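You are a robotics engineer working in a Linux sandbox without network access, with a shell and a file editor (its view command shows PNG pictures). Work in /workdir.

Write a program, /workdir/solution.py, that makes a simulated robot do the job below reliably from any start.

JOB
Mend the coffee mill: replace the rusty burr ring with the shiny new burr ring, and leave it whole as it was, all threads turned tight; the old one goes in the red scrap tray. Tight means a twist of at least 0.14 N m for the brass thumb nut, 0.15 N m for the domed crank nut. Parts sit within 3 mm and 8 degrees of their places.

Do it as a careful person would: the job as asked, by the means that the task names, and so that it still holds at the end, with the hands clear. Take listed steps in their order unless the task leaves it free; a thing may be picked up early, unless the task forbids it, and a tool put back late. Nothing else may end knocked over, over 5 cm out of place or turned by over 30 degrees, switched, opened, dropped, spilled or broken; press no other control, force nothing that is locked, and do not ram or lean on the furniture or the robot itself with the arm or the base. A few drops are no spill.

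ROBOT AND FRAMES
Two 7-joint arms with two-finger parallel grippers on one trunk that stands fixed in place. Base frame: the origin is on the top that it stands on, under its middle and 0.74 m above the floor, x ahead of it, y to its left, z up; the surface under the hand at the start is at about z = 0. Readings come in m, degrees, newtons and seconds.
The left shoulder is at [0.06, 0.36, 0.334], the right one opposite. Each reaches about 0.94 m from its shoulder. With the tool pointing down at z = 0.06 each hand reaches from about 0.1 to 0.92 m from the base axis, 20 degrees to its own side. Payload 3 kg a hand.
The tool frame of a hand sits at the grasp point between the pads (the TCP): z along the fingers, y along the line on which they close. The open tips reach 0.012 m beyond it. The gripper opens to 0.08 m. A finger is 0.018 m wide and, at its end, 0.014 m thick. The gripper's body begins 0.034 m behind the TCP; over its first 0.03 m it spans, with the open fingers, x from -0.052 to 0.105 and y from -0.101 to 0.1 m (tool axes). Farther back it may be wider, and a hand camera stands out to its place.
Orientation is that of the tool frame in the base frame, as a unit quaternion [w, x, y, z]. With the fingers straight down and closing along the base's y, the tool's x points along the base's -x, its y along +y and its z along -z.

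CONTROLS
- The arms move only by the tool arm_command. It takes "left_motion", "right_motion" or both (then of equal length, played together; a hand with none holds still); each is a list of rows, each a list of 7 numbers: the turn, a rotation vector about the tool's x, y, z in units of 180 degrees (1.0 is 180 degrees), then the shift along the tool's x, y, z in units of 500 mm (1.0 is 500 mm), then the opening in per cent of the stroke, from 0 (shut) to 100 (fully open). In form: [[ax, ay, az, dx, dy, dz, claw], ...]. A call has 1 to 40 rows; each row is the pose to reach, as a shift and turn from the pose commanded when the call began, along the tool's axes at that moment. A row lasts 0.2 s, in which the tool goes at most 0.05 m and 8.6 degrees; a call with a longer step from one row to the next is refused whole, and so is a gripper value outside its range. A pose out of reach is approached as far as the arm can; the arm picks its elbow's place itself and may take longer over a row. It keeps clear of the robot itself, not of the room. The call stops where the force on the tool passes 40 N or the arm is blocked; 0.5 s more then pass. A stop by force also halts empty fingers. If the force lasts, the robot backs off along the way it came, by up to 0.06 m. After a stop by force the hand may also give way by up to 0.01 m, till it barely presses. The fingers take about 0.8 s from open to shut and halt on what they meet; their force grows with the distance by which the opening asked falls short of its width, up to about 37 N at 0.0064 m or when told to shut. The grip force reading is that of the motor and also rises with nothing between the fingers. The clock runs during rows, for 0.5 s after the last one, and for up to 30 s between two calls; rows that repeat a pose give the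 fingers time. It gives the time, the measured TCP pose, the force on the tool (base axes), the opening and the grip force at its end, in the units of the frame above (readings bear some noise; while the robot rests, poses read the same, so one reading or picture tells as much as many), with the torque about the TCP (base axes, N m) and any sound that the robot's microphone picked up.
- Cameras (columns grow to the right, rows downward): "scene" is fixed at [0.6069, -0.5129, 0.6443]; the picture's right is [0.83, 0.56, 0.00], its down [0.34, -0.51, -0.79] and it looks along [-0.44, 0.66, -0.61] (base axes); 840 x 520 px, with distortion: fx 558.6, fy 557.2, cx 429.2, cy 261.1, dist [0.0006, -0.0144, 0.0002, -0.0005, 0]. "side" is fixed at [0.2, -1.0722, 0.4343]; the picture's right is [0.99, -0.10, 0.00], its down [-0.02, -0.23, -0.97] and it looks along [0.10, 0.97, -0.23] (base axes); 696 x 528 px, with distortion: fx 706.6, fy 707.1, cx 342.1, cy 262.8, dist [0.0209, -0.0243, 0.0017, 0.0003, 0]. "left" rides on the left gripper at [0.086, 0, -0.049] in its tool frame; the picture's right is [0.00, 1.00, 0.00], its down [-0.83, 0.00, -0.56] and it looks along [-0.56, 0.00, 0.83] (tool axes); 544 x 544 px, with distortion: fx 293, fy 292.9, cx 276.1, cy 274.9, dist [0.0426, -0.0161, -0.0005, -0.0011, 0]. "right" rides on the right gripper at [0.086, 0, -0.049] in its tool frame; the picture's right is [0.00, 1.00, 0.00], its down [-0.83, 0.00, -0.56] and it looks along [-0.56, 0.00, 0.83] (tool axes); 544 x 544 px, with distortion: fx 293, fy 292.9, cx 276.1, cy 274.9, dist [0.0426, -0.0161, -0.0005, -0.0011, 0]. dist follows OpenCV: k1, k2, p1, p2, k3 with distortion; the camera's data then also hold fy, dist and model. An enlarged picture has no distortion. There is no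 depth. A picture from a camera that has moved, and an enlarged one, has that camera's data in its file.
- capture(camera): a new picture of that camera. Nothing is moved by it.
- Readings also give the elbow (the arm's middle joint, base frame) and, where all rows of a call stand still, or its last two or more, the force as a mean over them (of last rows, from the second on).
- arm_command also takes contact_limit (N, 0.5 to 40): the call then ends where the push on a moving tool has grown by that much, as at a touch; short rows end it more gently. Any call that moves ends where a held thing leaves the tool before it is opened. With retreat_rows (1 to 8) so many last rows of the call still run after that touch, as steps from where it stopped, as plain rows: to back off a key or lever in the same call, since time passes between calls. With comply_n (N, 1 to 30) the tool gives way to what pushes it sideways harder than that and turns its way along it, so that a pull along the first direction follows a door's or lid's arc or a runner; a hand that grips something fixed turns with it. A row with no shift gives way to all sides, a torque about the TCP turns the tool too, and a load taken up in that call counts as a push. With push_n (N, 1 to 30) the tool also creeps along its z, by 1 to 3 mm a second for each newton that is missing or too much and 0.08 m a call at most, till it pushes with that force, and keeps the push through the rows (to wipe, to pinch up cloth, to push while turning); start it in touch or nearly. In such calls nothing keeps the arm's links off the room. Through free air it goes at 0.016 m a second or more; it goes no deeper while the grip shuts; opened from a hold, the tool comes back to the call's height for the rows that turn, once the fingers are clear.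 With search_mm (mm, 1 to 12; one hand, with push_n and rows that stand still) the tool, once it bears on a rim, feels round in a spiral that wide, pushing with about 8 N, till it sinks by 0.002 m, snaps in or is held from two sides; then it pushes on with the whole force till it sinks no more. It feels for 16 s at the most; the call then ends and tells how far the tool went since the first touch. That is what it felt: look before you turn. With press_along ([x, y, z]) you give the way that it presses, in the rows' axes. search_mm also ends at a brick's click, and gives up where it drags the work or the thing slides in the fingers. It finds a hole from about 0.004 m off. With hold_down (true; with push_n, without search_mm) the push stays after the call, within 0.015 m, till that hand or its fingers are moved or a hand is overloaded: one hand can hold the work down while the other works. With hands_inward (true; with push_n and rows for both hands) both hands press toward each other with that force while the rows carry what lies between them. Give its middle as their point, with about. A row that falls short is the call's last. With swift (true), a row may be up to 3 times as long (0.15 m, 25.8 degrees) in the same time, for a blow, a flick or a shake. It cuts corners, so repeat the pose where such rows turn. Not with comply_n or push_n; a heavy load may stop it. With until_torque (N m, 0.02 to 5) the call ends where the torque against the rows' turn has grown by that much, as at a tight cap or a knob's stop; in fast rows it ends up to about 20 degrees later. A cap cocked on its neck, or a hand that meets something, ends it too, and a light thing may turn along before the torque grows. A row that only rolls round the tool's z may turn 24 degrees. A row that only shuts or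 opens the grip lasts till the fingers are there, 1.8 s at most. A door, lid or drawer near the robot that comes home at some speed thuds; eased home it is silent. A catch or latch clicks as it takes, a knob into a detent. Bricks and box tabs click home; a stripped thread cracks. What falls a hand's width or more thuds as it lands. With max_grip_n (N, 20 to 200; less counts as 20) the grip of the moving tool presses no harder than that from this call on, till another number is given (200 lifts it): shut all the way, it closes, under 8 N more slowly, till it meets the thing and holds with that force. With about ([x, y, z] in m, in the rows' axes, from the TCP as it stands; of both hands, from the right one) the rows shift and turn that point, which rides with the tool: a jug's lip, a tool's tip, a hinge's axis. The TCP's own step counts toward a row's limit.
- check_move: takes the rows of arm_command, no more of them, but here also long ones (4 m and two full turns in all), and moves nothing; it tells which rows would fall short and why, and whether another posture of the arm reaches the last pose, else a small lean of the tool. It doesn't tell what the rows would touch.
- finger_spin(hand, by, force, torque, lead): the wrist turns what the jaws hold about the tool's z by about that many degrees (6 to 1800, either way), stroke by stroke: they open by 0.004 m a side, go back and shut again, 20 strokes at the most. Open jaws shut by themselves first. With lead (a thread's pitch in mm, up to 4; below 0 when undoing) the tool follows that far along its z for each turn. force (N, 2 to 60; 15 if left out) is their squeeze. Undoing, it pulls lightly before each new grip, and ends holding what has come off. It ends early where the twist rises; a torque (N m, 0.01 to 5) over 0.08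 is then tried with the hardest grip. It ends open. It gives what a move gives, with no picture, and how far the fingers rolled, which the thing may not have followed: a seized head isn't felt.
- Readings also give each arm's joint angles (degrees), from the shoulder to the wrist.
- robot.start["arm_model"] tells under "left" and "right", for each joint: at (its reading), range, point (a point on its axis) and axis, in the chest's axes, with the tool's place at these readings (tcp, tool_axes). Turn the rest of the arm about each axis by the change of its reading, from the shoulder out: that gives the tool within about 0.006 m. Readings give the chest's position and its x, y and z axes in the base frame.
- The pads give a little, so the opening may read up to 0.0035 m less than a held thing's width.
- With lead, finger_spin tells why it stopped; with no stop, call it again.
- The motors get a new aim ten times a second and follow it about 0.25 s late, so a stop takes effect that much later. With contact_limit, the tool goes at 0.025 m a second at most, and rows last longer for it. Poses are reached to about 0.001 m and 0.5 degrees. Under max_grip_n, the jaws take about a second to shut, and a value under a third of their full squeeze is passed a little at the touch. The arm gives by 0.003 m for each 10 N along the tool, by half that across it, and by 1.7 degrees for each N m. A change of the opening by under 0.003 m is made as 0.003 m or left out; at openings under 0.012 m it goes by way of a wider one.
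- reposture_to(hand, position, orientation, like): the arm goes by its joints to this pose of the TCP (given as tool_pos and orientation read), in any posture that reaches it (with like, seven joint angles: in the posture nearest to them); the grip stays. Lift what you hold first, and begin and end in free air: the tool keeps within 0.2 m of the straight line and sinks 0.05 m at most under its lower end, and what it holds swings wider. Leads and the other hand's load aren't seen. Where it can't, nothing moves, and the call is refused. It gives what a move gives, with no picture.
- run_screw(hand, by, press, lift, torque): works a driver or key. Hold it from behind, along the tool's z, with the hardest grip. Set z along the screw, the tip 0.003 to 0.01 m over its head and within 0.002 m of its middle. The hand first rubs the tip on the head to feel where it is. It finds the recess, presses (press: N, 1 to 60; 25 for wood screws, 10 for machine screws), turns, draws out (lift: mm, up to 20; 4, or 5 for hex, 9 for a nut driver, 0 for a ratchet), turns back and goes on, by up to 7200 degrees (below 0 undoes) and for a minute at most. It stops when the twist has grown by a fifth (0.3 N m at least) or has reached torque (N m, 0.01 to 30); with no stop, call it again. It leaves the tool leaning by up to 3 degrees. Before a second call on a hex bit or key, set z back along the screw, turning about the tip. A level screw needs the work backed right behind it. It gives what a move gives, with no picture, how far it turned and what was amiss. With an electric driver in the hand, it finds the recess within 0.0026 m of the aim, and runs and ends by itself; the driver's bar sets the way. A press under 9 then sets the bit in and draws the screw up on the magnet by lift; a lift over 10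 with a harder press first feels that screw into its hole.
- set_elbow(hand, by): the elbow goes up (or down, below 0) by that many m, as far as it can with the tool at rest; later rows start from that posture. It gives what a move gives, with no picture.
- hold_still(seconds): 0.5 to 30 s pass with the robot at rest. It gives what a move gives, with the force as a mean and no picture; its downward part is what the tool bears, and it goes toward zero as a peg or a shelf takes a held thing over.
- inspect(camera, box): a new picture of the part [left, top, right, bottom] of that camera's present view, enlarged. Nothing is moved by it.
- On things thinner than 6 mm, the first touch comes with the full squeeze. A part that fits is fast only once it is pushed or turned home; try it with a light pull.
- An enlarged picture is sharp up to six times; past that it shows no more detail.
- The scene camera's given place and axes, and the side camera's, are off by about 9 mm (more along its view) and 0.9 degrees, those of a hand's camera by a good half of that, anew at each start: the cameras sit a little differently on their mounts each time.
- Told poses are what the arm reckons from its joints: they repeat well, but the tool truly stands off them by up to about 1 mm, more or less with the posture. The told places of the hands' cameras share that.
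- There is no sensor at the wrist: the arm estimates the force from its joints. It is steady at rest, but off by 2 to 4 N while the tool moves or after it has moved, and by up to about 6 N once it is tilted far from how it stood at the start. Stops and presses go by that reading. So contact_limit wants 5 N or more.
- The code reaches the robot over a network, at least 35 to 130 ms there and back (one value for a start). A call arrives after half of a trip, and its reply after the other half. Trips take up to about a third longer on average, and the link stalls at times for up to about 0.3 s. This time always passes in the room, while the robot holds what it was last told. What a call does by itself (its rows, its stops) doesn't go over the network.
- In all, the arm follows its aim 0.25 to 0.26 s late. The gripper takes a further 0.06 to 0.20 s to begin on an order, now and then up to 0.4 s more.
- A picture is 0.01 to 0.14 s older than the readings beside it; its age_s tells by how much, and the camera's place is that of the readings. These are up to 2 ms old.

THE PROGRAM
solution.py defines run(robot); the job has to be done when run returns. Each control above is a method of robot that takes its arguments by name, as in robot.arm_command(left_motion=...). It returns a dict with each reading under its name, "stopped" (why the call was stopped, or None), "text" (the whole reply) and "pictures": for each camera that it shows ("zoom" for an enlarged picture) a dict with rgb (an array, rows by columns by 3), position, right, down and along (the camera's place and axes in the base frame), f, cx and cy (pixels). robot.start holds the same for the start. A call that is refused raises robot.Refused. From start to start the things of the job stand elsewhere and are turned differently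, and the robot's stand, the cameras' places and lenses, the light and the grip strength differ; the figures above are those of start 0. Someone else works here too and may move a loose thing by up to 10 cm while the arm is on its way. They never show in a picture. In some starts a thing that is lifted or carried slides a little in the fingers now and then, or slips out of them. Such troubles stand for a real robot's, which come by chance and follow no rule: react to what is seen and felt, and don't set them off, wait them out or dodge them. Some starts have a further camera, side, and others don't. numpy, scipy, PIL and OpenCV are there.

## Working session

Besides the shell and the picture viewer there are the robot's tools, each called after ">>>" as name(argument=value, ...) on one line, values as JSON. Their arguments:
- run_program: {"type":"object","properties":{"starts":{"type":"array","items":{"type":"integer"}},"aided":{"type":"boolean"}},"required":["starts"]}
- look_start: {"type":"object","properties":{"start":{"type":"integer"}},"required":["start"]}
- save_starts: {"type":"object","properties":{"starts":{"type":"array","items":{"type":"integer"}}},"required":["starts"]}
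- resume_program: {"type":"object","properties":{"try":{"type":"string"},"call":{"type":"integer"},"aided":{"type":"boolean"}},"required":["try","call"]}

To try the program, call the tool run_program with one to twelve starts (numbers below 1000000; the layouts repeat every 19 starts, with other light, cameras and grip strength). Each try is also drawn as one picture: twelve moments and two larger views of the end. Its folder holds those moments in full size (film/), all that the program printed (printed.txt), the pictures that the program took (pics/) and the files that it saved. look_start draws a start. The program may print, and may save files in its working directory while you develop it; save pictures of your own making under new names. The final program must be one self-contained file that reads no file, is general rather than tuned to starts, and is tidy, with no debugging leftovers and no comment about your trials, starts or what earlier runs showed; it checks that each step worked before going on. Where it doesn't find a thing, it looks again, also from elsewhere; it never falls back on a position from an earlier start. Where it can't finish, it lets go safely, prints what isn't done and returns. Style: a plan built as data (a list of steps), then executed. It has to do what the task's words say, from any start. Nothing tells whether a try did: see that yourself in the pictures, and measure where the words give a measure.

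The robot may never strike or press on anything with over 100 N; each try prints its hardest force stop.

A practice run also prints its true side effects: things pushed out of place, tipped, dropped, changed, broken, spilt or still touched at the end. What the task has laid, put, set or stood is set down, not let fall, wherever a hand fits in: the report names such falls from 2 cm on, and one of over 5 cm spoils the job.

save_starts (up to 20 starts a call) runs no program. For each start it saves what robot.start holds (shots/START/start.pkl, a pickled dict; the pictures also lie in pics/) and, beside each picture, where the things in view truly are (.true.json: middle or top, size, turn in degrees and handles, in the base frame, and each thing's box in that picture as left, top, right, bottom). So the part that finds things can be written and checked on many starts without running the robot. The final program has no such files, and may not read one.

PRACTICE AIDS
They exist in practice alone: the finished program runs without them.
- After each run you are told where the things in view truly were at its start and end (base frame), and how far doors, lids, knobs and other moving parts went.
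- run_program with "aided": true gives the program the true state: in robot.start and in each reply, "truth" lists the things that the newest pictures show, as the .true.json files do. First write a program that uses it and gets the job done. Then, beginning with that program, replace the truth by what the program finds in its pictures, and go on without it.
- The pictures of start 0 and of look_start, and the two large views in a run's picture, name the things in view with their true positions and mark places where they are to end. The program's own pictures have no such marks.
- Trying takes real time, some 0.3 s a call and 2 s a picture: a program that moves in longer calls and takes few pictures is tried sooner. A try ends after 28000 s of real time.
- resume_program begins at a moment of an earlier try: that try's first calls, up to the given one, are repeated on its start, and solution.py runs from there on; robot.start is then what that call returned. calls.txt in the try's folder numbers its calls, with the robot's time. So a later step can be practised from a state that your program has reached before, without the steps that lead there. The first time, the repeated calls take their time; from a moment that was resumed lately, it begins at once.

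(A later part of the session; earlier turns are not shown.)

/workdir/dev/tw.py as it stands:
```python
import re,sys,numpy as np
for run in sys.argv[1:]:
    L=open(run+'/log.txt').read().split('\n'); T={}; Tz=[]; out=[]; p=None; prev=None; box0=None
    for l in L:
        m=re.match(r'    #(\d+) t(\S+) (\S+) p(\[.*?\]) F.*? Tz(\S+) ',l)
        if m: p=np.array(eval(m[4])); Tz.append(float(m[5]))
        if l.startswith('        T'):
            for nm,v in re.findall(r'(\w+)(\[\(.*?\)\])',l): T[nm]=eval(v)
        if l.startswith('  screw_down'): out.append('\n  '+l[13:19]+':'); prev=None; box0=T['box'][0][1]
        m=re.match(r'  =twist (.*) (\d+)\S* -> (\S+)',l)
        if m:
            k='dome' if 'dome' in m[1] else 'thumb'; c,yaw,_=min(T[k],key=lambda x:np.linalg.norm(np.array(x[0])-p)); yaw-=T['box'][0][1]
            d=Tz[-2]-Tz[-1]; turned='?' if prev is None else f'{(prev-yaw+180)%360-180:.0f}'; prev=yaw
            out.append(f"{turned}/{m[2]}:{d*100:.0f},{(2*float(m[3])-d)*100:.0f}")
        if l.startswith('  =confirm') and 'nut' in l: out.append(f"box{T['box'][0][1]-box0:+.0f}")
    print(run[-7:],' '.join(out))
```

View /workdir/start0/pics/000_scene.png

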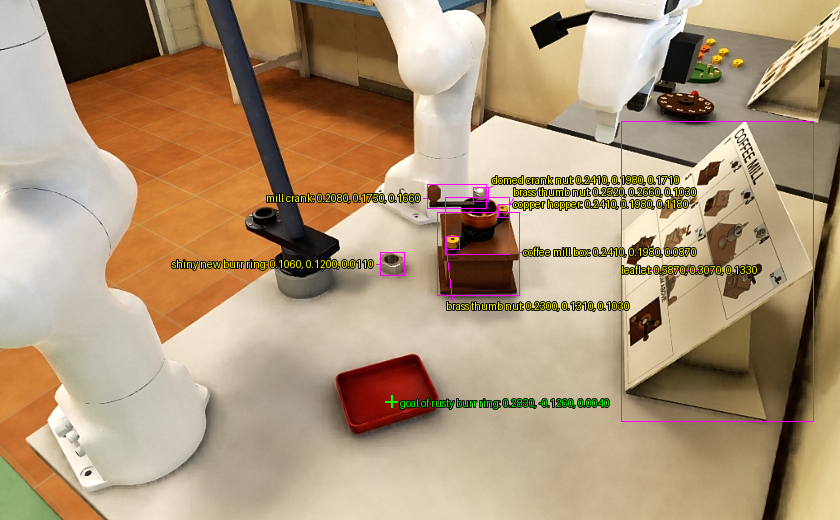

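```bash
cd /workdir; sed -n 270,305p dev/a9_mender.py; grep -n "STEP\|PRINT\|=lower\|=seen_in\|=confirm\|END" runs/030_start1/log.txt | cut -c1-220
```

```text
        pose, support = match([view], part.kind.shape, scene.pose(part), freedom, 0.004, scene.shape(mill, part).placed(mill.pose))
        return scene.pose(part).inv() @ pose

    # ---- the steps of the plan

    def lay_aside(self, part):
        if part.fitted:
            self.take_off(part)
        if self.load:
            self.park()
        elif not part.known:
            self.find(part)

    def scrap(self, part):
        tray = self.scene.tray
        if part.fitted:
            self.take_off(part)
        elif not self.load:
            self.pick_up(part, part.kind.grips)
        if not tray.known:
            self.find(tray)
        self.set_down(self.placings([tray.pose.out(vec(x, y, TRAY_FLOOR)) for x, y in ((0, 0), (0.02, 0), (-0.02, 0))]))

    def refit(self, part):
        arm = self.arm
        if not part.fitted:
            for _ in range(3):
                if self.load and self.load.grip.fits:
                    break
                if self.load:
                    self.park()
                usable = self.usable_grips(part)
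                self.pick_up(part, usable + [grip for grip in part.kind.grips if not grip.fits])
            seat, sweep = self.insert(part)
            if part.kind is CRANK_KIND:
                arm.insist(arm.go(arm.aim.spun(CRANK_LEAD), rest=1))
1:STEP survey  call 0 t0
52:STEP lay_aside domed nut call 39 t39.3
83:  =seen_in_fingers  domed nut [-0.6  0.1 -0.5][-0.1  0.5  0.2] ([60], 0.8) inside [-0.  -0.  13.1]
96:  =seen_in_fingers  domed nut [-0.6  0.1 -0.5][-0.1  0.5  0.2] ([67], 0.71) slide [-0. -0.  0.][ 0.  -0.   0.1]
105:  =lower  True err [ 0.6  0.  -0.2] F[-0.7 -0.3  0.4] domed nut
109:STEP lay_aside crank call 74 t138.4
123:  =seen_in_fingers  crank [ 0.9  0.3 -1.6][-0.1 -3.4  0.3] ([87], 0.78) inside [ 0.1  0.  14.5]
136:  =seen_in_fingers  crank [ 0.9 -0.1 -1.6][ 0.2 -3.5  0.5] ([94], 0.78) slide [-0.  -0.4  0. ][ 0.2 -0.1  0.2]
144:  =lower  True err [ 0.6 -0.1 -0.2] F[-0.4 -0.7  1.1] crank
149:STEP lay_aside first thumb nut call 101 t169.6
185:  =seen_in_fingers  first thumb nut [-0.3  0.1 -0.8][-0.   0.1 -0. ] ([125], 0.83) inside [ 0.2 -0.  19.2]
197:  =seen_in_fingers  first thumb nut [-0.4  0.1 -0.8][-0.   0.3 -0. ] ([132], 0.83) slide [-0.1  0.   0. ][-0.   0.1 -0. ]
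205:  =lower  True err [-0.1 -0.1  0. ] F[0.5 1.5 1.7] first thumb nut
210:STEP lay_aside second thumb nut call 139 t287.7
246:  =seen_in_fingers  second thumb nut [-0.5  0.1 -1.2][0.  0.2 0. ] ([163], 0.84) inside [-0.   0.  19.1]
259:  =seen_in_fingers  second thumb nut [-0.3  0.1 -1.3][0.  0.4 0. ] ([170], 0.85) slide [ 0.2  0.  -0.1][-0.   0.2 -0. ]
268:  =lower  True err [-0.1 -0.1 -0.1] F[-1.6  0.3  0.5] second thumb nut
273:STEP lay_aside hopper call 177 t404.6
286:  =seen_in_fingers  hopper [-0.8  0.1  1.6][-0.1 -0.1  0.8] ([190], 0.57) inside [-0.1  0.  55.1]
299:  =seen_in_fingers  hopper [-0.8 -0.   1.5][-0.1  0.   1. ] ([197], 0.59) slide [ 0.  -0.1 -0.1][0.  0.1 0.2]
307:  =lower  True err [ 0.  -0.1  0.5] F[ 1.  -0.1  0.6] hopper
311:STEP scrap rusty burr ring call 204 t440.3
324:  =seen_in_fingers  rusty burr ring [-1.9  0.1  0.2][-0.   1.2  0.3] ([215], 0.67) inside [-12.4   0.   21.2]
335:  =seen_in_fingers  rusty burr ring [-1.3  0.1 -0.5][ 0.1 -0.6 -0.2] ([222], 0.67) slide [ 0.6  0.  -0.6][ 0.1 -1.8 -0.5]
343:  =lower  True err [ 0.9  0.2 -0.1] F[-0.3 -0.1 -1.3] rusty burr ring
347:STEP refit new burr ring call 229 t473.1
362:  =seen_in_fingers  new burr ring [-1.4  0.1  0.7][ 0.2 -0.7  0.5] ([243], 0.63) inside [-0.1 -0.  16. ]
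372:  =seen_in_fingers  new burr ring [-1.4  0.1  0.7][ 0.2 -0.8  0.6] ([249], 0.58) slide [0. 0. 0.][-0.  -0.   0.1]
380:  =lower  True err [0.9 0.3 0.6] F[-1.5  1.2  0.1] new burr ring
397:  =seen_in_fingers  new burr ring [-0.9  0.1 -0.1][ 0.1  0.1 -0.2] ([268], 0.7) inside [-12.4   0.   20.4]
410:  =seen_in_fingers  new burr ring [-2.  -0.2  1.2][ 0.1 -1.3 -1.2] ([276], 0.73) slide [-1.1 -0.3  1.3][-0.  -1.4 -1. ]
420:  =lower  True err [0.1 0.3 0.1] F[ 0.9 -1.4  2.6] new burr ring
425:  =confirm new burr ring [-0.2  0.2  0.5][-0.6 -0.8 -0. ] ([285], 0.9)
426:STEP refit hopper call 285 t553.4
439:  =seen_in_fingers  hopper [0.1 0.  0.8][ 0.1 -0.4 -0.6] ([298], 0.59) inside [ 0.6  0.  54.5]
456:  =seen_in_fingers  hopper [0.2 0.1 0.8][ 0.1 -0.3 -0.6] ([309], 0.64) slide [0.1 0.  0. ][0.  0.1 0. ]
466:  =lower  False err [-0.  -0.7  8.9] F[-1.  -0.2 -4.3] hopper
474:  =lower  False err [-0.8 -0.1  9. ] F[-0.1  1.3 -3.1] hopper
482:  =lower  False err [ 0.1 -0.9  9.4] F[-2.9 -5.3 -2.3] hopper
489:  =lower  False err [ 1.2 -0.6  9.3] F[ 0.  -6.9 -0.7] hopper
497:  =lower  False err [0.5 0.1 9.3] F[ 0.6 -2.9 -1.3] hopper
504:  =lower  False err [0.1 0.7 9. ] F[ 2.3 -2.1 -2.1] hopper
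513:  =lower  True err [-1.   0.6  0.5] F[ 0.7  0.3 -1.6] hopper
519:  =confirm hopper [ 0.1 -0.2 -1.6][-0.1  0.2  0.3] ([342], 0.73)
520:STEP refit first thumb nut call 342 t627.5
534:  =seen_in_fingers  first thumb nut [ 0.5  0.1 -0.4][ 0.  -0.9 -0.1] ([356], 0.83) inside [ 0.1 -0.  18.7]
549:  =seen_in_fingers  first thumb nut [ 0.3  0.1 -0.7][ 0.   1.  -0.2] ([366], 0.84) slide [-0.2  0.  -0.3][ 0.   1.9 -0. ]
559:  =lower  False err [0.2 0.3 4.8] F[0.  1.  0.3] first thumb nut
567:  =lower  False err [-0.3 -0.2  4.4] F[ 0.2  1.7 -1.1] first thumb nut
576:  =lower  False err [-0.1  0.1  4.9] F[-0.1 -0.3  0.7] first thumb nut
585:  =lower  False err [ 0.2 -0.2  4.5] F[-0.5 -1.1 -0.6] first thumb nut
591:  =lower  True err [-0.  -0.2 -0.4] F[-0.3  0.2  0.7] first thumb nut
661:  =confirm first thumb nut [-0.1  0.3  1.7][-0.  -1.1 -0. ] ([425], 0.84)
662:STEP refit second thumb nut call 425 t818.3
675:  =seen_in_fingers  second thumb nut [ 0.7  0.  -0.6][ 0.  -0.9 -0. ] ([438], 0.79) inside [-0.2 -0.  18.8]
690:  =seen_in_fingers  second thumb nut [ 0.5  0.1 -0.9][ 0.1  1.1 -0. ] ([448], 0.85) slide [-0.1  0.  -0.3][0.1 2.  0. ]
699:  =lower  False err [-0.8  0.3  4.8] F[ 0.5 -1.2  0.6] second thumb nut
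708:  =lower  False err [-0.1  0.7  5.9] F[-0.3 -1.  -0.9] second thumb nut
715:  =lower  False err [ 0.2 -0.2  6.1] F[0.8 0.8 1. ] second thumb nut
723:  =lower  False err [-0.1 -0.1  4.9] F[-1.2 -1.1 -0.9] second thumb nut
730:  =lower  True err [-0.6  0.1 -0. ] F[-0.7  1.   1. ] second thumb nut
823:  =confirm second thumb nut [ 0.1 -0.1  0.4][-0.1 -0.  -0. ] ([519], 0.82)
824:STEP refit crank call 519 t1028.7
838:  =seen_in_fingers  crank [ 1.1 -0.1 -0.9][ 0.1 -0.3  0.9] ([532], 0.6) inside [-0.1 -0.  14.5]
853:PRINT fit the crank: the coffee mill is not where it was
858:STEP refit crank call 543 t1055.8
892:  =seen_in_fingers  crank [ 1.  -0.  -0.9][0.1 0.8 0.8] ([566], 0.81) slide [-0.1  0.1  0.1][-0.   1.1 -0.1]
902:  =lower  False err [-0.2  0.1 24.1] F[ 1.2 -0.4 -1.4] crank
911:  =lower  False err [ 0.   0.3 23.9] F[ 0.6 -0.2 -2. ] crank
919:  =lower  False err [-0.9 -1.9  2.5] F[-0.9 -1.4 -0.8] crank
926:  =lower  False err [-0.8 -1.3  2.5] F[-5.  -8.6  6.1] crank
933:  =lower  False err [-0.4 -0.9  3. ] F[-3.4 -5.3  4.9] crank
940:  =lower  False err [-0.5 -0.3  2.6] F[-2.6 -5.8  5.9] crank
947:  =lower  False err [-0.8 -0.4  2.2] F[-1.3 -5.8  4.8] crank
954:  =lower  False err [-2.2 -1.6  3.1] F[ 0.3 -1.1 -1.2] crank
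963:  =lower  False err [-0.5  0.2  2.7] F[-4.5 -8.   4.1] crank
972:  =lower  False err [-0.1  0.2  2.6] F[-3.8 -7.5  3.7] crank
981:  =lower  False err [ 0.  -0.3  2.6] F[-2.3 -8.4  6.7] crank
988:  =lower  False err [ 0.9 -0.2  3.2] F[ 0.7 -8.5  3.3] crank
997:  =lower  False err [1.  0.3 2.6] F[  0.6 -10.7   6.3] crank
1005:  =lower  False err [0.1 0.  2.1] F[-2.4 -6.4  5.6] crank
1011:  =lower  False err [0.1 0.6 2. ] F[-1.1 -4.4  3.8] crank
1017:  =lower  False err [-0.3  0.9  2.7] F[-3.7 -2.7  4.2] crank
1026:  =lower  False err [-1.   0.9  2.8] F[-5.5 -1.5  5.8] crank
1033:  =lower  False err [-1.9  0.4  2.5] F[-4.9 -2.9  5.7] crank
1040:  =lower  False err [-2.5 -0.2  2.5] F[-1.1 -0.2 -2. ] crank
1043:PRINT fit the crank: the crank does not go home
1048:STEP refit crank call 640 t1172.1
1058:  =seen_in_fingers  crank [ 0.5 -0.1 -1.2][ 0.1 -3.6  0.7] ([648], 0.49) slide [-0.6  0.  -0.3][ 0.1 -3.3 -0.3]
1069:  =lower  False err [-0.2 -0.2  2.3] F[-3.3 -9.4  7. ] crank
1078:  =lower  False err [0.1 0.8 2.3] F[-6.3 -7.8  4.9] crank
1087:  =lower  False err [0.8 1.4 2.1] F[-3.7 -7.8  4.5] crank
1094:  =lower  True err [ 0.6 -0.3  1.2] F[-1.9 -4.9 -2.8] crank
1102:  =confirm crank [ 0.4 -0.1  3. ][-0.5  1.8 -0.1] ([669], 0.76)
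1103:STEP refit domed nut call 669 t1204.7
1116:  =seen_in_fingers  domed nut [-0.4  0.1  0.2][0.2 0.4 0.1] ([682], 0.75) inside [ 0.   0.  13.5]
1141:  =seen_in_fingers  domed nut [-0.5  0.   0.5][0.1 0.2 0.3] ([697], 0.79) slide [-0.1 -0.1  0.3][-0.2 -0.2  0.1]
1149:  =lower  True err [-0.4  0.1  0.3] F[-1.2  0.   1.7] domed nut
1196:  =confirm domed nut [-0.3 -0.2  0.9][ 0.3 -0.3  0. ] ([725], 0.87)
1197:PRINT The mill is mended.
1198:END 1333.4 725
```

```bash
cd /workdir; for r in 0 2 3 4 7 8 9; do echo "== $r"; grep "PRINT\|END" runs/030_start$r/log.txt | cut -c1-150; done; python3 dev/slides.py runs/030_start*; python3 dev/tw.py runs/030_start*
```

```text
== 0
PRINT screw on the second thumb nut: the second thumb nut does not go home
PRINT screw on the second thumb nut: the second thumb nut does not go home
PRINT screw on the second thumb nut: the second thumb nut does not go home
PRINT screw on the second thumb nut: the second thumb nut does not go home
PRINT Not done: screw on the second thumb nut; fit the crank; screw on the domed nut
END 1261.5 777
== 2
PRINT fit the hopper: the hopper is not where it was
PRINT screw on the first thumb nut: the first thumb nut does not get tight
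PRINT fit the crank: the crank is not where it was
PRINT fit the crank: the crank is not where it was
PRINT fit the crank: the crank is not where it was
PRINT fit the crank: the crank is not where it was
PRINT Not done: fit the crank; screw on the domed nut
END 1083.6 550
== 3
PRINT fit the hopper: the hopper is not where it was
PRINT fit the crank: the crank is not where it was
PRINT fit the crank: the right arm was stopped: stopped (right hand): the force on the tool passed its limit at 40 N (the readings are from after the 
PRINT fit the crank: the right arm was stopped: stopped (right hand): the force on the tool passed its limit at 45 N (the readings are from after the 
PRINT fit the crank: the right arm was stopped: stopped (right hand): the force on the tool passed its limit at 40 N (the readings are from after the 
PRINT Not done: fit the crank; screw on the domed nut
END 898.4 438
== 4
PRINT take off the crank: the crank is not where it was
PRINT fit the new burr ring: the hand finds no way there
PRINT fit the new burr ring: the hand finds no way there
PRINT fit the new burr ring: the hand finds no way there
PRINT fit the new burr ring: the hand finds no way there
PRINT Not done: fit the new burr ring; fit the hopper; screw on the first thumb nut; screw on the second thumb nut; fit the crank; screw on the domed 
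END 515.8 259
== 7
PRINT fit the crank: the coffee mill is not where it was
PRINT fit the crank: the coffee mill is not where it was
PRINT fit the crank: the coffee mill is not where it was
PRINT fit the crank: the coffee mill is not where it was
PRINT Not done: fit the crank; screw on the domed nut
END 1090.6 549
== 8
PRINT take off the domed nut: the hand finds no way there
PRINT take off the domed nut: the hand finds no way there
PRINT take off the domed nut: the hand finds no way there
PRINT take off the domed nut: the hand finds no way there
PRINT Not done: take off the domed nut; take off the crank; take off the first thumb nut; take off the second thumb nut; take off the hopper; scrap th
END 150.1 71
== 9
PRINT screw on the first thumb nut: the first thumb nut does not go home
PRINT screw on the first thumb nut: the first thumb nut does not go home
PRINT screw on the first thumb nut: the first thumb nut does not go home
PRINT screw on the second thumb nut: the second thumb nut does not go home
PRINT fit the crank: the right arm was stopped: stopped in row 5 (right hand): the held thing left the tool; the commanded pose is now the measured on
PRINT fit the crank: the crank was not found
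PRINT fit the crank: the crank was not found
PRINT fit the crank: the crank was not found
PRINT Not done: fit the crank; screw on the domed nut
END 1685.8 1304
_start0 90 t157.4 arm2 crank [41.3  1.8  4. ] -> [42.2 -0.4  8. ] w 0.0195
_start0 98 t167.8 arm9 crank [42.2 -0.4  8. ] -> [41.8  4.8  1. ] w 0.0195
_start0 168 t391.9 rep0 thumb [  1.  -11.2   0. ] -> [  0.6 -14.2   0. ] w 0.0205
_start0 203 t436.0 arm10 hopper [  0.4 -26.9   0. ] -> [  0.8 -29.1   0. ] w 0.0635
_start0 223 t464.8 rep0 rusty [  5.9 -13.4   0. ] -> [  5.7 -15.3   2. ] w 0.0357
_start0 285 t551.8 arm40 new [  5.1 -13.2   0. ] -> [  7.1 -13.3   0. ] w 0.0357
_start0 429 t828.2 arm6 thumb [  1.7 -10.7   0. ] -> [  1.4 -12.4   0. ] w 0.0205
_start0 438 t835.8 arm2 thumb [  1.4 -12.4   0. ] -> [  1.4 -15.5   0. ] w 0.0203
_start0 504 t919.2 arm6 thumb [  1.4 -15.5   0. ] -> [  1.1 -15.    3. ] w 0.0203
_start0 513 t930.8 arm4 thumb [  1.1 -15.    3. ] -> [  1.  -14.5   0. ] w 0.0203
_start0 590 t1027.2 arm6 thumb [  1.  -14.5   0. ] -> [  1.2 -14.8   3. ] w 0.0203
_start0 599 t1039.1 arm4 thumb [  1.2 -14.8   3. ] -> [  1.1 -14.6   0. ] w 0.0203
_start0 674 t1131.4 arm6 thumb [  1.1 -14.6   0. ] -> [  0.4 -14.2   3. ] w 0.0203
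_start0 699 t1160.1 arm2 thumb [  0.4 -14.2   3. ] -> [  0.4 -14.6   0. ] w 0.0203
_start0 750 t1223.2 arm6 thumb [  0.4 -14.6   0. ] -> [  0.7 -14.9   3. ] w 0.0203
_start0 758 t1233.9 arm6 thumb [  0.7 -14.9   3. ] -> [  0.2 -14.7   0. ] w 0.0203
_start0 769 t1249.1 arm6 thumb [  0.2 -14.7   0. ] -> [  0.8 -15.2   4. ] w 0.0203
_start1 98 t167.5 arm9 crank [42.3  1.5  5. ] -> [41.5  4.7  1. ] w 0.0195
_start1 375 t668.5 arm5 thumb [  1.3 -10.7   0. ] -> [  0.5 -10.1   5. ] w 0.0208
_start1 386 t681.3 arm6 thumb [  0.5 -10.1   5. ] -> [  1.  -10.3   0. ] w 0.0208
_start1 544 t1057.7 rep0 crank [41.6  4.5  0. ] -> [36.7 19.7 22. ] w 0.0195
_start1 559 t1071.7 rep0 crank [36.7 19.7 22. ] -> [40.9  4.3  0. ] w 0.0195
_start1 571 t1085.4 arm16 crank [40.9  4.3  0. ] -> [41.7  1.4  5. ] w 0.0195
_start1 575 t1090.1 arm15 crank [41.7  1.4  5. ] -> [41.4 -0.4  6. ] w 0.0195
_start1 665 t1201.2 arm2 crank [41.4 -0.4  6. ] -> [41.6  2.3  4. ] w 0.0195
_start2 98 t177.2 arm9 crank [40.4  1.6  5. ] -> [40.   4.9  1. ] w 0.0195
_start3 99 t170.6 arm9 crank [40.7  2.4  5. ] -> [40.2  5.9  0. ] w 0.0195
_start4 108 t179.4 arm9 crank [41.6  2.   5. ] -> [40.2  5.2  1. ] w 0.0194
_start7 99 t177.1 arm9 crank [40.9  1.9  5. ] -> [39.7  5.2  1. ] w 0.0194
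_start7 473 t994.2 rep0 crank [40.3  4.4  0. ] -> [38.  19.4 22. ] w 0.0194
_start7 488 t1013.3 rep0 crank [38.  19.4 22. ] -> [41.6  3.6  0. ] w 0.0194
_start7 497 t1027.8 rep0 crank [41.6  3.6  0. ] -> [37.5 18.7 22. ] w 0.0194
_start7 517 t1050.2 rep0 crank [37.5 18.7 22. ] -> [41.3  3.4  0. ] w 0.0194
_start7 526 t1066.1 rep0 crank [41.3  3.4  0. ] -> [37.1 18.7 21. ] w 0.0194
_start7 541 t1081.2 rep0 crank [37.1 18.7 21. ] -> [41.2  3.9  1. ] w 0.0194
_start9 99 t174.7 arm9 crank [40.3  2.4  5. ] -> [40.2  5.8  1. ] w 0.0195
_start9 339 t626.3 arm4 thumb [  1.6 -10.9   0. ] -> [  1.  -13.4   1. ] w 0.0206
_start9 684 t1095.7 rep0 thumb [  0.7 -11.2   0. ] -> [  1.5 -13.3   0. ] w 0.0206
_start9 699 t1109.7 arm5 thumb [  1.5 -13.3   0. ] -> [  0.7 -12.6   3. ] w 0.0206
_start9 715 t1127.5 arm5 thumb [  0.7 -12.6   3. ] -> [  0.3 -13.2   0. ] w 0.0206
_start9 731 t1145.7 arm5 thumb [  0.3 -13.2   0. ] -> [  1.1 -13.3   3. ] w 0.0206
_start9 744 t1160.2 arm3 thumb [  1.1 -13.3   3. ] -> [  0.8 -12.9   0. ] w 0.0206
_start9 814 t1237.9 arm1 thumb [  0.8 -12.9   0. ] -> [  1.4 -12.1   3. ] w 0.0206
_start0 
  first : ?/48:-20,-10 48/48:13,-24 49/48:-2,-24 29/48:18,9 0/24:7,14 1/24:11,0 0/48:18,5 0/24:7,9 1/48:20,10 0/24:11,0 0/48:24,-0 0/24:5,0 0/48:16,5 1/24:14,0 0/48:18,0 0/48:50,5 0/24:13,0 1/48:18,0 0/24:15,34 box-1
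_start1 
  first : ?/48:3,0 49/48:-7,0 48/48:-3,0 33/48:0,0 1/48:16,0 0/48:14,0 0/48:13,0 1/48:11,0 0/48:17,6 0/24:8,0 1/48:16,0 0/48:20,9 0/24:6,30 box-1 
  second: ?/48:4,-0 48/48:-2,0 48/48:-1,0 30/48:11,6 7/48:12,0 1/48:14,6 0/24:7,6 0/48:6,0 0/48:7,34 1/24:-1,0 0/48:8,30 0/24:2,-0 0/48:15,-0 1/48:11,39 0/24:6,9 0/48:17,0 1/48:9,-0 0/48:17,9 0/24:13,34 box+0 
  domed : ?/48:-2,0 47/48:2,-0 48/48:3,0 47/48:7,0 34/48:18,15 6/24:4,33 box+0
_start2 
  first : ?/48:0,0 48/48:0,-6 48/48:1,0 36/48:12,15 7/24:13,7 0/24:12,7 0/24:15,8 1/24:13,7 
  first : ?/48:20,0 0/24:9,7 1/48:14,30 0/24:8,0 0/48:10,0 1/48:17,0 0/48:21,27 1/24:18,7 box+0 
  second: ?/48:-1,-0 49/48:4,-30 48/48:5,0 32/48:4,-0 7/48:13,0 0/48:14,0 1/48:10,30 0/24:6,7 0/48:14,30 0/24:11,7 1/48:11,3 0/48:11,6 0/48:22,6 1/24:11,0 0/48:13,6 0/24:16,7 0/24:15,8 0/24:12,0 1/48:22,0 0/24:11,-0 0/48:17,36 1/24:14,7 box+0
_start3 
  first : ?/48:3,0 49/48:-2,0 48/48:-1,-0 36/48:19,13 6/24:19,34 box+0 
  second: ?/48:0,7 48/48:-9,-20 48/48:0,-0 27/48:16,8 2/24:26,34 box+0
_start4 
_start7 
  first : ?/48:-2,0 48/48:0,0 47/48:2,-0 34/48:5,0 7/48:13,8 0/24:1,7 1/48:13,6 0/24:7,20 0/24:2,7 0/48:16,6 1/24:14,7 0/24:10,-0 -1/48:17,0 1/48:17,0 0/48:17,34 0/24:4,-0 1/48:21,0 0/24:19,34 box-1 
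  second: ?/48:3,-36 48/48:-2,0 48/48:3,0 31/48:27,6 4/24:36,34 box+0
_start8 
_start9 
  first : ?/48:-5,0 48/48:-10,0 48/48:1,7 47/48:16,27 3/24:29,34 box+0 
  second: ?/48:-2,0 48/48:-7,0 48/48:2,-7 48/48:14,0 13/48:23,0 0/24:21,-7 1/48:20,0 0/24:24,34 box+0
```

```bash
cd /workdir; grep -v "^        T" runs/030_start8/log.txt | sed -n 28,75p | cut -c1-260
```

```text
    #21 t22.9 arm1 p[0.263, 0.1056, 0.2399] F[1.2, 0.3, 0.9] Tz-0.03 w0.0801 J[59, 0, 7, 133, 0, 47, 30]  
    #23 t23.9 arm2 p[0.2629, 0.1056, 0.2402] F[1.1, 0.2, 1.0] Tz-0.02 w0.0801 J[59, 0, 7, 133, 0, 47, 30]  
    #25 t25.3 arm4 p[0.2628, 0.1058, 0.24] F[0.1, 1.3, -0.6] Tz0.03 w0.0801 J[58, 0, 9, 133, 0, 47, -40]  
    #27 t26.7 arm4 p[0.2631, 0.1058, 0.2398] F[-1.5, -0.5, 1.0] Tz-0.11 w0.0801 J[56, 0, 10, 133, 0, 47, -110]  
  =calibrate  (0.2585,0.1050,0.0000|-107.5,0.0) [ 0.4 -0.3 -6.8][ 0.5 -0.   0. ] ([24, 26, 28], 0.67)
  =guesses leaflet ['(0.4720,0.0600,0.0000|-81.0,0.0)']
  find scrap tray 
  =guesses scrap tray ['(0.3160,-0.1320,0.0000|132.0,0.0)', '(0.3400,-0.1600,0.0000|126.0,0.0)', '(0.2920,-0.1040,0.0000|132.0,0.0)']
  travel  merit 1.99 to (0.3751,-0.1216,0.4600|-170.0,158.0) end (0.3751,-0.1216,0.4600|-170.0,158.0) q[ 33. -16.  -1. 115.   8. 101.  23.]
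    #29 t29.9 arm1 p[0.263, 0.106, 0.2605] F[0.5, 0.8, -1.1] Tz-0.24 w0.0801 J[56, -2, 10, 132, 0, 50, -110]  
    #30 t33.8 rep0 p[0.3749, -0.1216, 0.4601] F[0.2, 0.3, 0.4] Tz-0.14 w0.0801 J[30, -16, 2, 115, 9, 102, 22]  
    #31 t34.5 arm1 p[0.3751, -0.1214, 0.4597] F[0.1, 0.2, 0.2] Tz-0.12 w0.0801 J[30, -16, 2, 115, 9, 102, 22]  
    #33 t35.4 arm1 p[0.3751, -0.1214, 0.4597] F[0.0, 0.1, 0.3] Tz-0.12 w0.0801 J[30, -16, 2, 115, 9, 102, 22]  
  =best_match scrap tray (0.3153,-0.1325,0.0000|-49.6,0.0) ([34], 0.84) was None
  find new burr ring 
  =guesses new burr ring ['(0.1360,-0.0440,0.0000|0.0,0.0)', '(0.2280,0.0240,0.0000|0.0,0.0)']
  travel  merit 1.99 to (0.1951,-0.0336,0.4600|-170.0,158.0) end (0.1951,-0.0336,0.4600|-170.0,158.0) q[ 59. -28.  -1. 127.  16.  96.  48.]
    #35 t37.2 rep0 p[0.1952, -0.0331, 0.46] F[1.1, 0.2, -0.4] Tz0.07 w0.0801 J[57, -28, 1, 127, 16, 96, 47]  
    #36 t38.0 arm1 p[0.1951, -0.0332, 0.4599] F[1.1, 0.3, -0.2] Tz0.06 w0.0801 J[57, -28, 1, 127, 16, 96, 47]  
    #38 t38.8 arm1 p[0.1951, -0.0332, 0.4599] F[1.0, 0.2, -0.4] Tz0.06 w0.0801 J[57, -28, 1, 127, 16, 96, 47]  
  =best_match new burr ring (0.1387,-0.0443,0.0000|102.9,0.0) ([39], 0.67) was None
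STEP lay_aside domed nut call 39 t38.8
  take_off domed nut 
  travel  merit 1.85 to (0.2585,0.1050,0.2600|-167.5,180.0) end (0.2585,0.1050,0.1743|-60.5,180.0) q[-14. -11.  79. 132.  14.  51.  44.]
    #40 t42.3 rep0 p[0.2589, 0.1047, 0.2602] F[-0.6, -0.4, 0.1] Tz0.06 w0.0801 J[-12, -10, 78, 132, 13, 51, 45]  
    #41 t43.0 arm1 p[0.2588, 0.1047, 0.2602] F[-0.6, -0.2, 0.0] Tz0.07 w0.0801 J[-12, -10, 78, 132, 13, 51, 45]  
    #43 t44.0 arm2 p[0.2588, 0.1047, 0.2602] F[-0.6, -0.3, 0.0] Tz0.06 w0.0801 J[-12, -10, 78, 132, 13, 51, 45]  
    #45 t45.4 arm4 p[0.2589, 0.1047, 0.2597] F[-1.0, 0.8, 0.8] Tz0.02 w0.0801 J[-20, -22, 84, 131, 27, 54, 95]  
  =best_match coffee mill (0.2585,0.1052,0.0000|-107.4,0.0) ([44, 46], 0.7) was (0.2585,0.1050,0.0000|-107.5,0.0)
    #47 t47.6 arm1 p[0.2588, 0.1053, 0.2598] F[-0.5, 1.4, 0.5] Tz-0.05 w0.0316 J[-20, -22, 84, 131, 27, 55, 94]  
    #48 t48.4 arm1 p[0.2591, 0.1048, 0.2344] F[0.5, 1.4, 0.8] Tz-0.21 w0.0316 J[-26, -21, 91, 132, 28, 51, 94]  
    #49 t51.5 arm13 p[0.2585, 0.105, 0.1744] F[0.4, -0.1, -0.3] Tz0.12 w0.0316 J[-40, -25, 107, 134, 35, 44, 90]  
    #50 t52.7 arm1 p[0.2586, 0.1051, 0.1744] F[1.1, 0.7, -0.1] Tz0.1 w0.0231 J[-40, -25, 107, 134, 35, 44, 90]  
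  unscrew domed nut 
    #51 t60.4 arm28 p[0.2585, 0.1054, 0.1759] F[-0.2, 0.6, -1.4] Tz-0.04 w0.0228 J[-66, -10, 134, 136, 12, 38, -61]  
    #52 t69.4 arm34 p[0.2588, 0.1048, 0.1762] F[1.0, -2.1, 0.3] Tz0.1 w0.0228 J[-66, -10, 133, 136, 11, 38, -61]  
    #53 t78.9 arm34 p[0.2588, 0.1048, 0.177] F[0.2, 1.2, -0.9] Tz-0.02 w0.0231 J[-66, -10, 134, 136, 12, 38, -61]  
    #54 t88.1 arm34 p[0.2587, 0.105, 0.1783] F[-0.5, 1.4, 0.3] Tz-0.02 w0.0231 J[-67, -9, 134, 136, 11, 38, -60]  
    #55 t97.2 arm34 p[0.2589, 0.1049, 0.1785] F[2.4, 0.2, 1.0] Tz0.07 w0.0231 J[-68, -9, 135, 136, 11, 38, -60]  
    #56 t106.2 arm34 p[0.2586, 0.1051, 0.1794] F[2.3, 2.5, -0.7] Tz0.13 w0.023 J[-68, -9, 135, 136, 10, 38, -60]  
    #57 t115.2 arm34 p[0.2583, 0.1048, 0.1799] F[0.6, -0.7, 0.9] Tz-0.09 w0.0228 J[-69, -9, 136, 136, 10, 38, -60]  
    #58 t117.1 arm7 p[0.2583, 0.1048, 0.1838] F[1.2, 0.4, 0.8] Tz-0.11 w0.0228 J[-69, -8, 136, 136, 9, 39, -59]  
    #59 t118.1 arm2 p[0.2584, 0.1049, 0.1804] F[0.9, 0.4, 1.5] Tz-0.09 w0.0228 J[-69, -9, 136, 136, 10, 38, -60]  
  =seen_in_fingers  domed nut [-0.4 -0.  -0.7][ 0.1  0.1 -0.1] ([60], 0.79) inside [-0.2 -0.  13.4]
    #61 t120.5 arm9 p[0.2581, 0.1051, 0.1956] F[1.5, -0.4, -2.8] Tz-0.05 w0.0228 J[-68, -6, 135, 135, 7, 40, -58]  
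    #62 t122.6 arm7 p[0.2586, 0.1054, 0.2024] F[-0.5, -0.1, -0.2] Tz-0.18 w0.0228 J[-51, -8, 118, 135, 11, 42, 106]  
  park  
  travel  merit 1.95 to (0.4118,0.0159,0.2600|-150.0,180.0) end (0.4118,0.0159,0.0164|-150.0,180.0) q[ 43.  -1.   3. 130.   0.  50.  17.]
```

```bash
cd /workdir; grep -n -B12 -A30 "held thing left" runs/030_start9/log.txt | cut -c1-230 | head -70
```

```text
1530-    #867 t1376.5 arm4 p[0.3974, -0.0318, 0.0743] F[0.1, -0.6, -0.1] Tz0.04 w0.0378 J[54, 17, -8, 142, 7, 21, -21]  
1531-  =best_match crank (0.3967,-0.0319,0.0000|-120.1,0.0) ([866, 868], 0.45) was (0.3970,-0.0316,0.0000|-119.8,0.0)
1532-  =best_match crank (0.3967,-0.0319,0.0000|-120.1,0.0) ([866, 868], 0.45) was (0.3970,-0.0316,0.0000|-119.8,0.0)
1533-    #869 t1378.6 arm1 p[0.3968, -0.032, 0.0743] F[0.7, -0.7, -0.3] Tz0.11 w0.0378 J[54, 17, -8, 142, 7, 21, -21]  
1534-    #870 t1379.3 arm1 p[0.3968, -0.0321, 0.0742] F[0.6, -0.7, -0.2] Tz0.11 w0.0378 J[54, 17, -8, 142, 7, 21, -21]  
1535-    #871 t1382.5 arm13 p[0.3966, -0.032, 0.0135] F[0.3, -0.8, 1.0] Tz0.15 w0.0378 J[51, 27, -5, 140, 10, 13, -23]  
1536-    #872 t1383.6 arm1 p[0.3966, -0.032, 0.0136] F[0.5, -0.9, 1.3] Tz0.16 w0.0195 J[51, 27, -5, 140, 10, 13, -23]  
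1537-  =seen_in_fingers  crank [ 0.9 -0.1 -0.6][ 0.1 -0.6 -0.3] ([873], 0.78) inside [-0.1 -0.  13.6]
1538-    #874 t1384.9 arm3 p[0.3964, -0.0318, 0.0439] F[0.2, -1.1, -2.6] Tz0.1 w0.0195 J[52, 22, -6, 142, 9, 17, -22]  
1539-        T crank[([0.376, -0.068, 0.049], -120.0, 0)]
1540-  insert crank 
1541-  travel  merit 2.00 to (0.1849,0.1200,0.2600|15.9,180.0) end (0.1849,0.1200,0.1610|-44.1,180.0) q[  73.   -4.    2.  134.    0.   49. -121.]
1542:    #875 t1386.2 arm6 p[0.3967, -0.032, 0.1932] F[-0.5, -0.9, -1.1] Tz0.04 w0.0 J[54, -1, -10, 142, 0, 38, -15] stopped in row 5 (right hand): the held thing left the tool; the commanded pose is now the measured one 
1543-        T crank[([0.46, -0.063, 0.011], -87.0, 88)]
1544:PRINT fit the crank: the right arm was stopped: stopped in row 5 (right hand): the held thing left the tool; the commanded pose is now the measured one
1545-  recover  
1546-    #876 t1386.9 arm1 p[0.3967, -0.032, 0.1933] F[-0.3, -0.9, -0.8] Tz0.08 w0.0 J[54, 0, -10, 142, 0, 38, -15]  
1547-        T crank[([0.459, -0.063, 0.011], -87.0, 90)]
1548-    #877 t1388.1 arm1 p[0.3967, -0.032, 0.1932] F[-0.2, -0.9, -0.8] Tz0.08 w0.033 J[54, 0, -10, 142, 0, 38, -15]  
1549-    #878 t1390.0 arm7 p[0.3967, -0.0319, 0.2607] F[-0.8, -1.4, -1.6] Tz0.06 w0.033 J[53, -8, -9, 139, -2, 49, -14]  
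1550-STEP refit crank call 878 t1390.0
1551-  pick_up crank 
1552-  find crank 
1553-  travel  merit 1.99 to (0.4558,-0.0215,0.4600|-170.0,158.0) end (0.4558,-0.0215,0.4600|-170.0,158.0) q[ 37.   6.  -1.  90.  10. 104.  27.]
1554-    #879 t1392.5 rep0 p[0.4558, -0.0219, 0.46] F[-1.2, -0.6, -0.7] Tz-0.1 w0.033 J[37, 6, -1, 90, 10, 104, 27]  
1555-    #880 t1393.2 arm1 p[0.4557, -0.0216, 0.4596] F[-1.2, -0.7, -0.6] Tz-0.1 w0.033 J[37, 6, -1, 90, 10, 104, 27]  
1556-    #882 t1394.6 arm1 p[0.4557, -0.0216, 0.4596] F[-1.2, -0.6, -0.6] Tz-0.1 w0.08 J[37, 6, -1, 90, 10, 104, 27]  
1557-  =guesses crank ['(0.4840,-0.0280,0.0000|-108.0,0.0)', '(0.5240,-0.1200,0.0000|162.0,0.0)', '(0.5120,-0.0520,0.0000|-144.0,0.0)']
1558-  travel  merit 1.99 to (0.5431,-0.0176,0.4600|-170.0,158.0) end (0.5431,-0.0176,0.4600|-170.0,158.0) q[ 32.  23.   0.  67.   9. 111.  24.]
1559-    #884 t1396.4 rep0 p[0.5432, -0.0173, 0.4596] F[-1.7, -1.3, -0.2] Tz-0.04 w0.08 J[34, 23, -2, 66, 9, 111, 23]  
1560-    #885 t1397.1 arm1 p[0.543, -0.0172, 0.46] F[-1.7, -1.2, -0.1] Tz-0.04 w0.08 J[34, 23, -2, 66, 9, 111, 23]  
1561-    #887 t1397.9 arm1 p[0.543, -0.0172, 0.4599] F[-1.7, -1.3, -0.1] Tz-0.04 w0.08 J[34, 23, -2, 66, 9, 111, 23]  
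1562-  =best_match crank (0.4852,-0.0270,0.0000|-111.6,0.0) ([888], 0.24) was (0.3967,-0.0319,0.0000|-120.3,0.0)
1563-  travel  merit 1.99 to (0.5831,-0.1096,0.4600|-170.0,158.0) end (0.5831,-0.1096,0.4600|-170.0,158.0) q[ 22.  21.   2.  69.   5. 111.  15.]
1564-    #889 t1399.9 rep0 p[0.5828, -0.1096, 0.46] F[0.3, -0.5, -0.1] Tz0.0 w0.08 J[22, 21, 2, 69, 5, 112, 15]  
1565-    #890 t1401.4 arm1 p[0.5828, -0.1096, 0.4599] F[-0.1, -0.1, -0.3] Tz0.03 w0.08 J[22, 21, 2, 69, 5, 112, 15]  
1566-    #892 t1402.2 arm1 p[0.5828, -0.1095, 0.46] F[-0.1, -0.2, -0.3] Tz0.03 w0.08 J[22, 21, 2, 69, 5, 112, 15]  
1567-  =best_match crank (0.5247,-0.1144,0.0000|164.9,0.0) ([893], 0.17) was (0.3967,-0.0319,0.0000|-120.3,0.0)
1568-  travel  merit 1.99 to (0.5711,-0.0416,0.4600|-170.0,158.0) end (0.5711,-0.0416,0.4600|-170.0,158.0) q[ 28.  26.   1.  61.   7. 113.  21.]
1569-    #894 t1403.5 rep0 p[0.5713, -0.0412, 0.4601] F[-0.8, -1.8, -0.1] Tz-0.11 w0.08 J[26, 26, 4, 61, 6, 114, 22]  
1570-    #895 t1404.3 arm1 p[0.5713, -0.0413, 0.4601] F[-0.8, -1.6, -0.2] Tz-0.1 w0.08 J[26, 26, 4, 61, 6, 113, 22]  
1571-    #897 t1405.0 arm1 p[0.5713, -0.0414, 0.4601] F[-0.8, -1.7, -0.1] Tz-0.11 w0.08 J[26, 26, 4, 61, 6, 113, 22]  
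1572-  =best_match crank (0.5148,-0.0493,0.0000|-139.3,0.0) ([898], 0.25) was (0.3967,-0.0319,0.0000|-120.3,0.0)
1573-  travel  merit 1.99 to (0.3291,-0.1396,0.4600|-170.0,158.0) end (0.3291,-0.1396,0.4600|-170.0,158.0) q[ 35. -25.  -1. 123.   9. 102.  24.]
1574-    #899 t1407.7 rep0 p[0.3284, -0.14, 0.4596] F[0.3, -0.6, 0.7] Tz0.04 w0.08 J[32, -25, 1, 123, 9, 102, 24]  
```

```bash
cd /workdir; grep -v "^        T" runs/030_start8/log.txt | sed -n 75,100p | cut -c1-300; grep -h REFUSED runs/030*/log.txt | sort | uniq -c | cut -c1-260;  grep -h "CHECK" runs/030*/log.txt | cut -c1-260 | head
```

```text
  travel  merit 1.95 to (0.4118,0.0159,0.2600|-150.0,180.0) end (0.4118,0.0159,0.0164|-150.0,180.0) q[ 43.  -1.   3. 130.   0.  50.  17.]
    #63 t123.8 arm2 p[0.2592, 0.1058, 0.2601] F[-0.7, 0.1, -0.9] Tz-0.15 w0.0228 J[-46, 5, 113, 132, -6, 50, 118]  
  REFUSED reposture_to it found no way there; nothing moved
  REFUSED reposture_to it found no way there; nothing moved
  travel  merit 1.90 to (0.0761,0.1478,0.2600|-60.0,180.0) end (0.0761,0.1478,0.0164|-60.0,180.0) q[ 60.  -2.  28. 132.   1.  50. -33.]
  REFUSED reposture_to it found no way there; nothing moved
  REFUSED reposture_to it found no way there; nothing moved
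  travel  merit 1.85 to (0.3998,-0.0321,0.2600|-150.0,180.0) end (0.3998,-0.0321,0.0164|-150.0,180.0) q[ 47.  -7.  -3. 139.  -1.  49.  14.]
  REFUSED reposture_to it found no way there; nothing moved
  REFUSED reposture_to it found no way there; nothing moved
  travel  merit 1.64 to (0.4001,-0.0322,0.2600|-60.0,180.0) end (0.4001,-0.0322,0.0164|-60.0,180.0) q[ 43.  -7.   1. 139.   0.  49. -76.]
  REFUSED reposture_to it found no way there; nothing moved
  REFUSED reposture_to it found no way there; nothing moved
  travel  merit 1.66 to (0.0761,0.1482,0.2600|60.0,180.0) end (0.0761,0.1482,0.0164|60.0,180.0) q[  66.   -2.   22.  132.    1.   50. -152.]
  REFUSED reposture_to it found no way there; nothing moved
  REFUSED reposture_to it found no way there; nothing moved
  travel  merit 1.82 to (0.3998,-0.0320,0.2600|180.0,180.0) end (0.3998,-0.0320,0.0164|180.0,180.0) q[ 43.  -7.   1. 139.   0.  49.  44.]
  REFUSED reposture_to it found no way there; nothing moved
  REFUSED reposture_to it found no way there; nothing moved
  travel  merit 1.82 to (0.4002,-0.0321,0.2600|-30.0,180.0) end (0.4002,-0.0321,0.0164|-30.0,180.0) q[  41.   -7.    3.  139.    1.   49. -106.]
  REFUSED reposture_to it found no way there; nothing moved
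  REFUSED reposture_to it found no way there; nothing moved
  travel  merit 1.81 to (0.4238,-0.0801,0.2600|-150.0,180.0) end (0.4238,-0.0801,0.0164|-150.0,180.0) q[ 40. -10.  -2. 141.  -1.  49.   8.]
  REFUSED reposture_to it found no way there; nothing moved
  REFUSED reposture_to it found no way there; nothing moved
PRINT take off the domed nut: the hand finds no way there
     67   REFUSED reposture_to it found no way there; nothing moved
  CHECK right hand would fall short: row 5 (row 5: joint 7 at its end (1 is at the shoulder); short by 0.0 m and 97.0 degrees; another posture of the arm reaches the last pose)
```

```bash
cd /workdir; for r in 2 3; do grep -n "hopper\[" runs/030_start$r/log.txt | sed 's/.*hopper\[/hopper[/' | cut -c1-60 | head -30 | tail -18; n=$(grep -n "PRINT fit the hopper" runs/030_start$r/log.txt | head -1 | cut -d: -f1); sed -n $((n-16)),$((n))p runs/030_start$r/log.txt | cut -c1-200; done
```

```text
hopper[([0.424, -0.284, 0.04], 30.0, 0)]
hopper[([0.425, -0.284, 0.028], 30.0, 0)]
hopper[([0.451, -0.229, 0.028], 32.0, 0)]
hopper[([0.453, -0.224, 0.028], 32.0, 0)]
hopper[([0.456, -0.218, 0.028], 33.0, 0)]
hopper[([0.456, -0.218, 0.057], 33.0, 0)]
hopper[([0.456, -0.218, 0.233], 33.0, 0)]
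hopper[([0.397, 0.043, 0.233], 17.0, 0)]
hopper[([0.397, 0.042, 0.233], -44.0, 0)]
hopper[([0.397, 0.042, 0.232], -44.0, 0)]
hopper[([0.397, 0.041, 0.207], -44.0, 0)]
hopper[([0.397, 0.041, 0.135], -44.0, 0)]
hopper[([0.398, 0.042, 0.118], -44.0, 0)]
hopper[([0.398, 0.042, 0.118], -43.0, 0)]
hopper[([0.398, 0.042, 0.118], -44.0, 0)] thumb[([0.446, -0.
hopper[([0.398, 0.041, 0.118], -44.0, 0)] thumb[([0.446, -0.
hopper[([0.399, 0.041, 0.118], -44.0, 0)] thumb[([0.446, -0.
hopper[([0.399, 0.042, 0.118], -44.0, 0)] thumb[([0.447, -0.
    #257 t523.9 arm2 p[0.3967, 0.0354, 0.2602] F[0.6, -2.2, -1.8] Tz-0.04 w0.0519 J[44, -5, 2, 143, 78, 30, 69]  
  =best_match coffee mill (0.3971,0.0421,0.0000|-89.2,0.0) ([258], 0.83) was (0.3966,0.0420,0.0000|-89.4,0.0)
  =confirm new burr ring [-0.1 -0.2  2.3][ 0.3 -0.4  0.1] ([258], 0.82)
STEP refit hopper call 258 t523.9
  pick_up hopper 
  travel  merit 1.87 to (0.4242,-0.2837,0.2600|-89.7,180.0) end (0.4242,-0.2837,0.2600|-149.7,180.0) q[ -44.  -43.   56.  153.   40.   61. -109.]
    #259 t530.2 rep0 p[0.4237, -0.2839, 0.2604] F[0.9, -2.2, 1.9] Tz0.09 w0.0519 J[-40, -40, 52, 154, 36, 59, -107]  
    #260 t531.0 arm1 p[0.4237, -0.2839, 0.2602] F[0.9, -2.2, 1.9] Tz0.1 w0.0519 J[-40, -40, 52, 154, 36, 59, -107]  
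    #262 t532.2 arm1 p[0.4237, -0.2839, 0.2601] F[0.8, -2.1, 1.9] Tz0.09 w0.08 J[-40, -40, 52, 154, 36, 59, -107]  
    #263 t533.9 arm5 p[0.4243, -0.2838, 0.1148] F[1.2, -1.5, 1.5] Tz0.03 w0.08 J[-67, -11, 85, 160, 28, 23, -98]  
        T hopper[([0.451, -0.229, 0.028], 32.0, 0)]
        T hopper[([0.453, -0.224, 0.028], 32.0, 0)]
    #265 t535.3 arm4 p[0.4236, -0.2835, 0.1152] F[0.3, -1.3, 1.8] Tz-0.12 w0.08 J[-70, -23, 92, 158, 49, 31, -52]  
        T hopper[([0.456, -0.218, 0.028], 33.0, 0)]
  =best_match hopper (0.4235,-0.2832,0.0000|32.4,0.0) ([264, 266], 0.05) was (0.4242,-0.2837,0.0000|30.3,0.0)
  =best_match hopper (0.4257,-0.2722,0.0000|29.3,0.0) ([264, 266], 0.07) was (0.4242,-0.2837,0.0000|30.3,0.0)
PRINT fit the hopper: the hopper is not where it was
hopper[([0.273, 0.171, 0.353], -19.0, 0)]
hopper[([0.436, -0.296, 0.353], 29.0, 0)]
hopper[([0.435, -0.296, 0.233], 29.0, 0)]
hopper[([0.435, -0.296, 0.234], 29.0, 0)]
hopper[([0.436, -0.296, 0.089], 29.0, 0)]
hopper[([0.436, -0.295, 0.04], 29.0, 0)]
hopper[([0.436, -0.295, 0.028], 29.0, 0)]
hopper[([0.375, -0.282, 0.028], 30.0, 0)]
hopper[([0.343, -0.275, 0.028], 29.0, 0)]
hopper[([0.343, -0.276, 0.058], 29.0, 0)]
hopper[([0.343, -0.276, 0.233], 29.0, 0)]
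hopper[([0.344, -0.275, 0.414], 29.0, 0)]
hopper[([0.273, 0.172, 0.413], 43.0, 0)]
hopper[([0.273, 0.172, 0.233], 43.0, 0)]
hopper[([0.273, 0.172, 0.233], -17.0, 0)]
hopper[([0.273, 0.172, 0.234], -17.0, 0)]
hopper[([0.273, 0.171, 0.233], -17.0, 0)]
hopper[([0.273, 0.171, 0.207], -17.0, 0)]
    #261 t529.6 arm4 p[0.276, 0.1662, 0.2603] F[-0.1, -2.2, 2.6] Tz-0.34 w0.0518 J[63, 3, -1, 132, 70, 38, 70]  
    #262 t530.6 arm2 p[0.2761, 0.1666, 0.26] F[-0.5, -2.2, 2.8] Tz-0.36 w0.0518 J[63, 3, -1, 132, 70, 38, 69]  
  =best_match coffee mill (0.2738,0.1721,0.0000|-62.9,0.0) ([263], 0.83) was (0.2734,0.1719,0.0000|-62.9,0.0)
  =confirm new burr ring [-0.1  0.3  1.6][-0.6 -0.4 -0. ] ([263], 0.84)
STEP refit hopper call 263 t530.6
  pick_up hopper 
  travel  merit 1.96 to (0.4366,-0.2958,0.2600|-90.8,180.0) end (0.4366,-0.2958,0.2600|-150.8,180.0) q[ 10. -23.  -0. 154.  -0.  49. -79.]
    #264 t536.1 rep0 p[0.4362, -0.2959, 0.2598] F[-1.1, -0.5, 3.2] Tz0.0 w0.0518 J[10, -23, -1, 154, 0, 49, -79]  
    #265 t536.9 arm1 p[0.4364, -0.2956, 0.2598] F[-1.1, -0.6, 3.1] Tz0.0 w0.0518 J[10, -23, -1, 154, 0, 49, -79]  
    #267 t538.1 arm1 p[0.4364, -0.2956, 0.2598] F[-1.1, -0.5, 3.2] Tz0.0 w0.0798 J[10, -23, -1, 154, 0, 49, -79]  
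    #268 t539.7 arm5 p[0.4365, -0.2954, 0.1157] F[1.1, -1.9, 0.5] Tz-0.06 w0.0798 J[11, -1, -1, 160, 0, 21, -79]  
        T hopper[([0.375, -0.282, 0.028], 30.0, 0)]
    #270 t541.2 arm4 p[0.4363, -0.2954, 0.1156] F[-0.3, -1.7, 2.4] Tz-0.04 w0.0798 J[10, -1, 0, 160, 0, 21, -19]  
        T hopper[([0.343, -0.275, 0.028], 29.0, 0)]
  =best_match hopper (0.4346,-0.2932,0.0000|32.6,0.0) ([269, 271], 0.04) was (0.4366,-0.2958,0.0000|29.2,0.0)
  =best_match hopper (0.4359,-0.2881,0.0000|23.5,0.0) ([269, 271], 0.04) was (0.4366,-0.2958,0.0000|29.2,0.0)
PRINT fit the hopper: the hopper is not where it was
```

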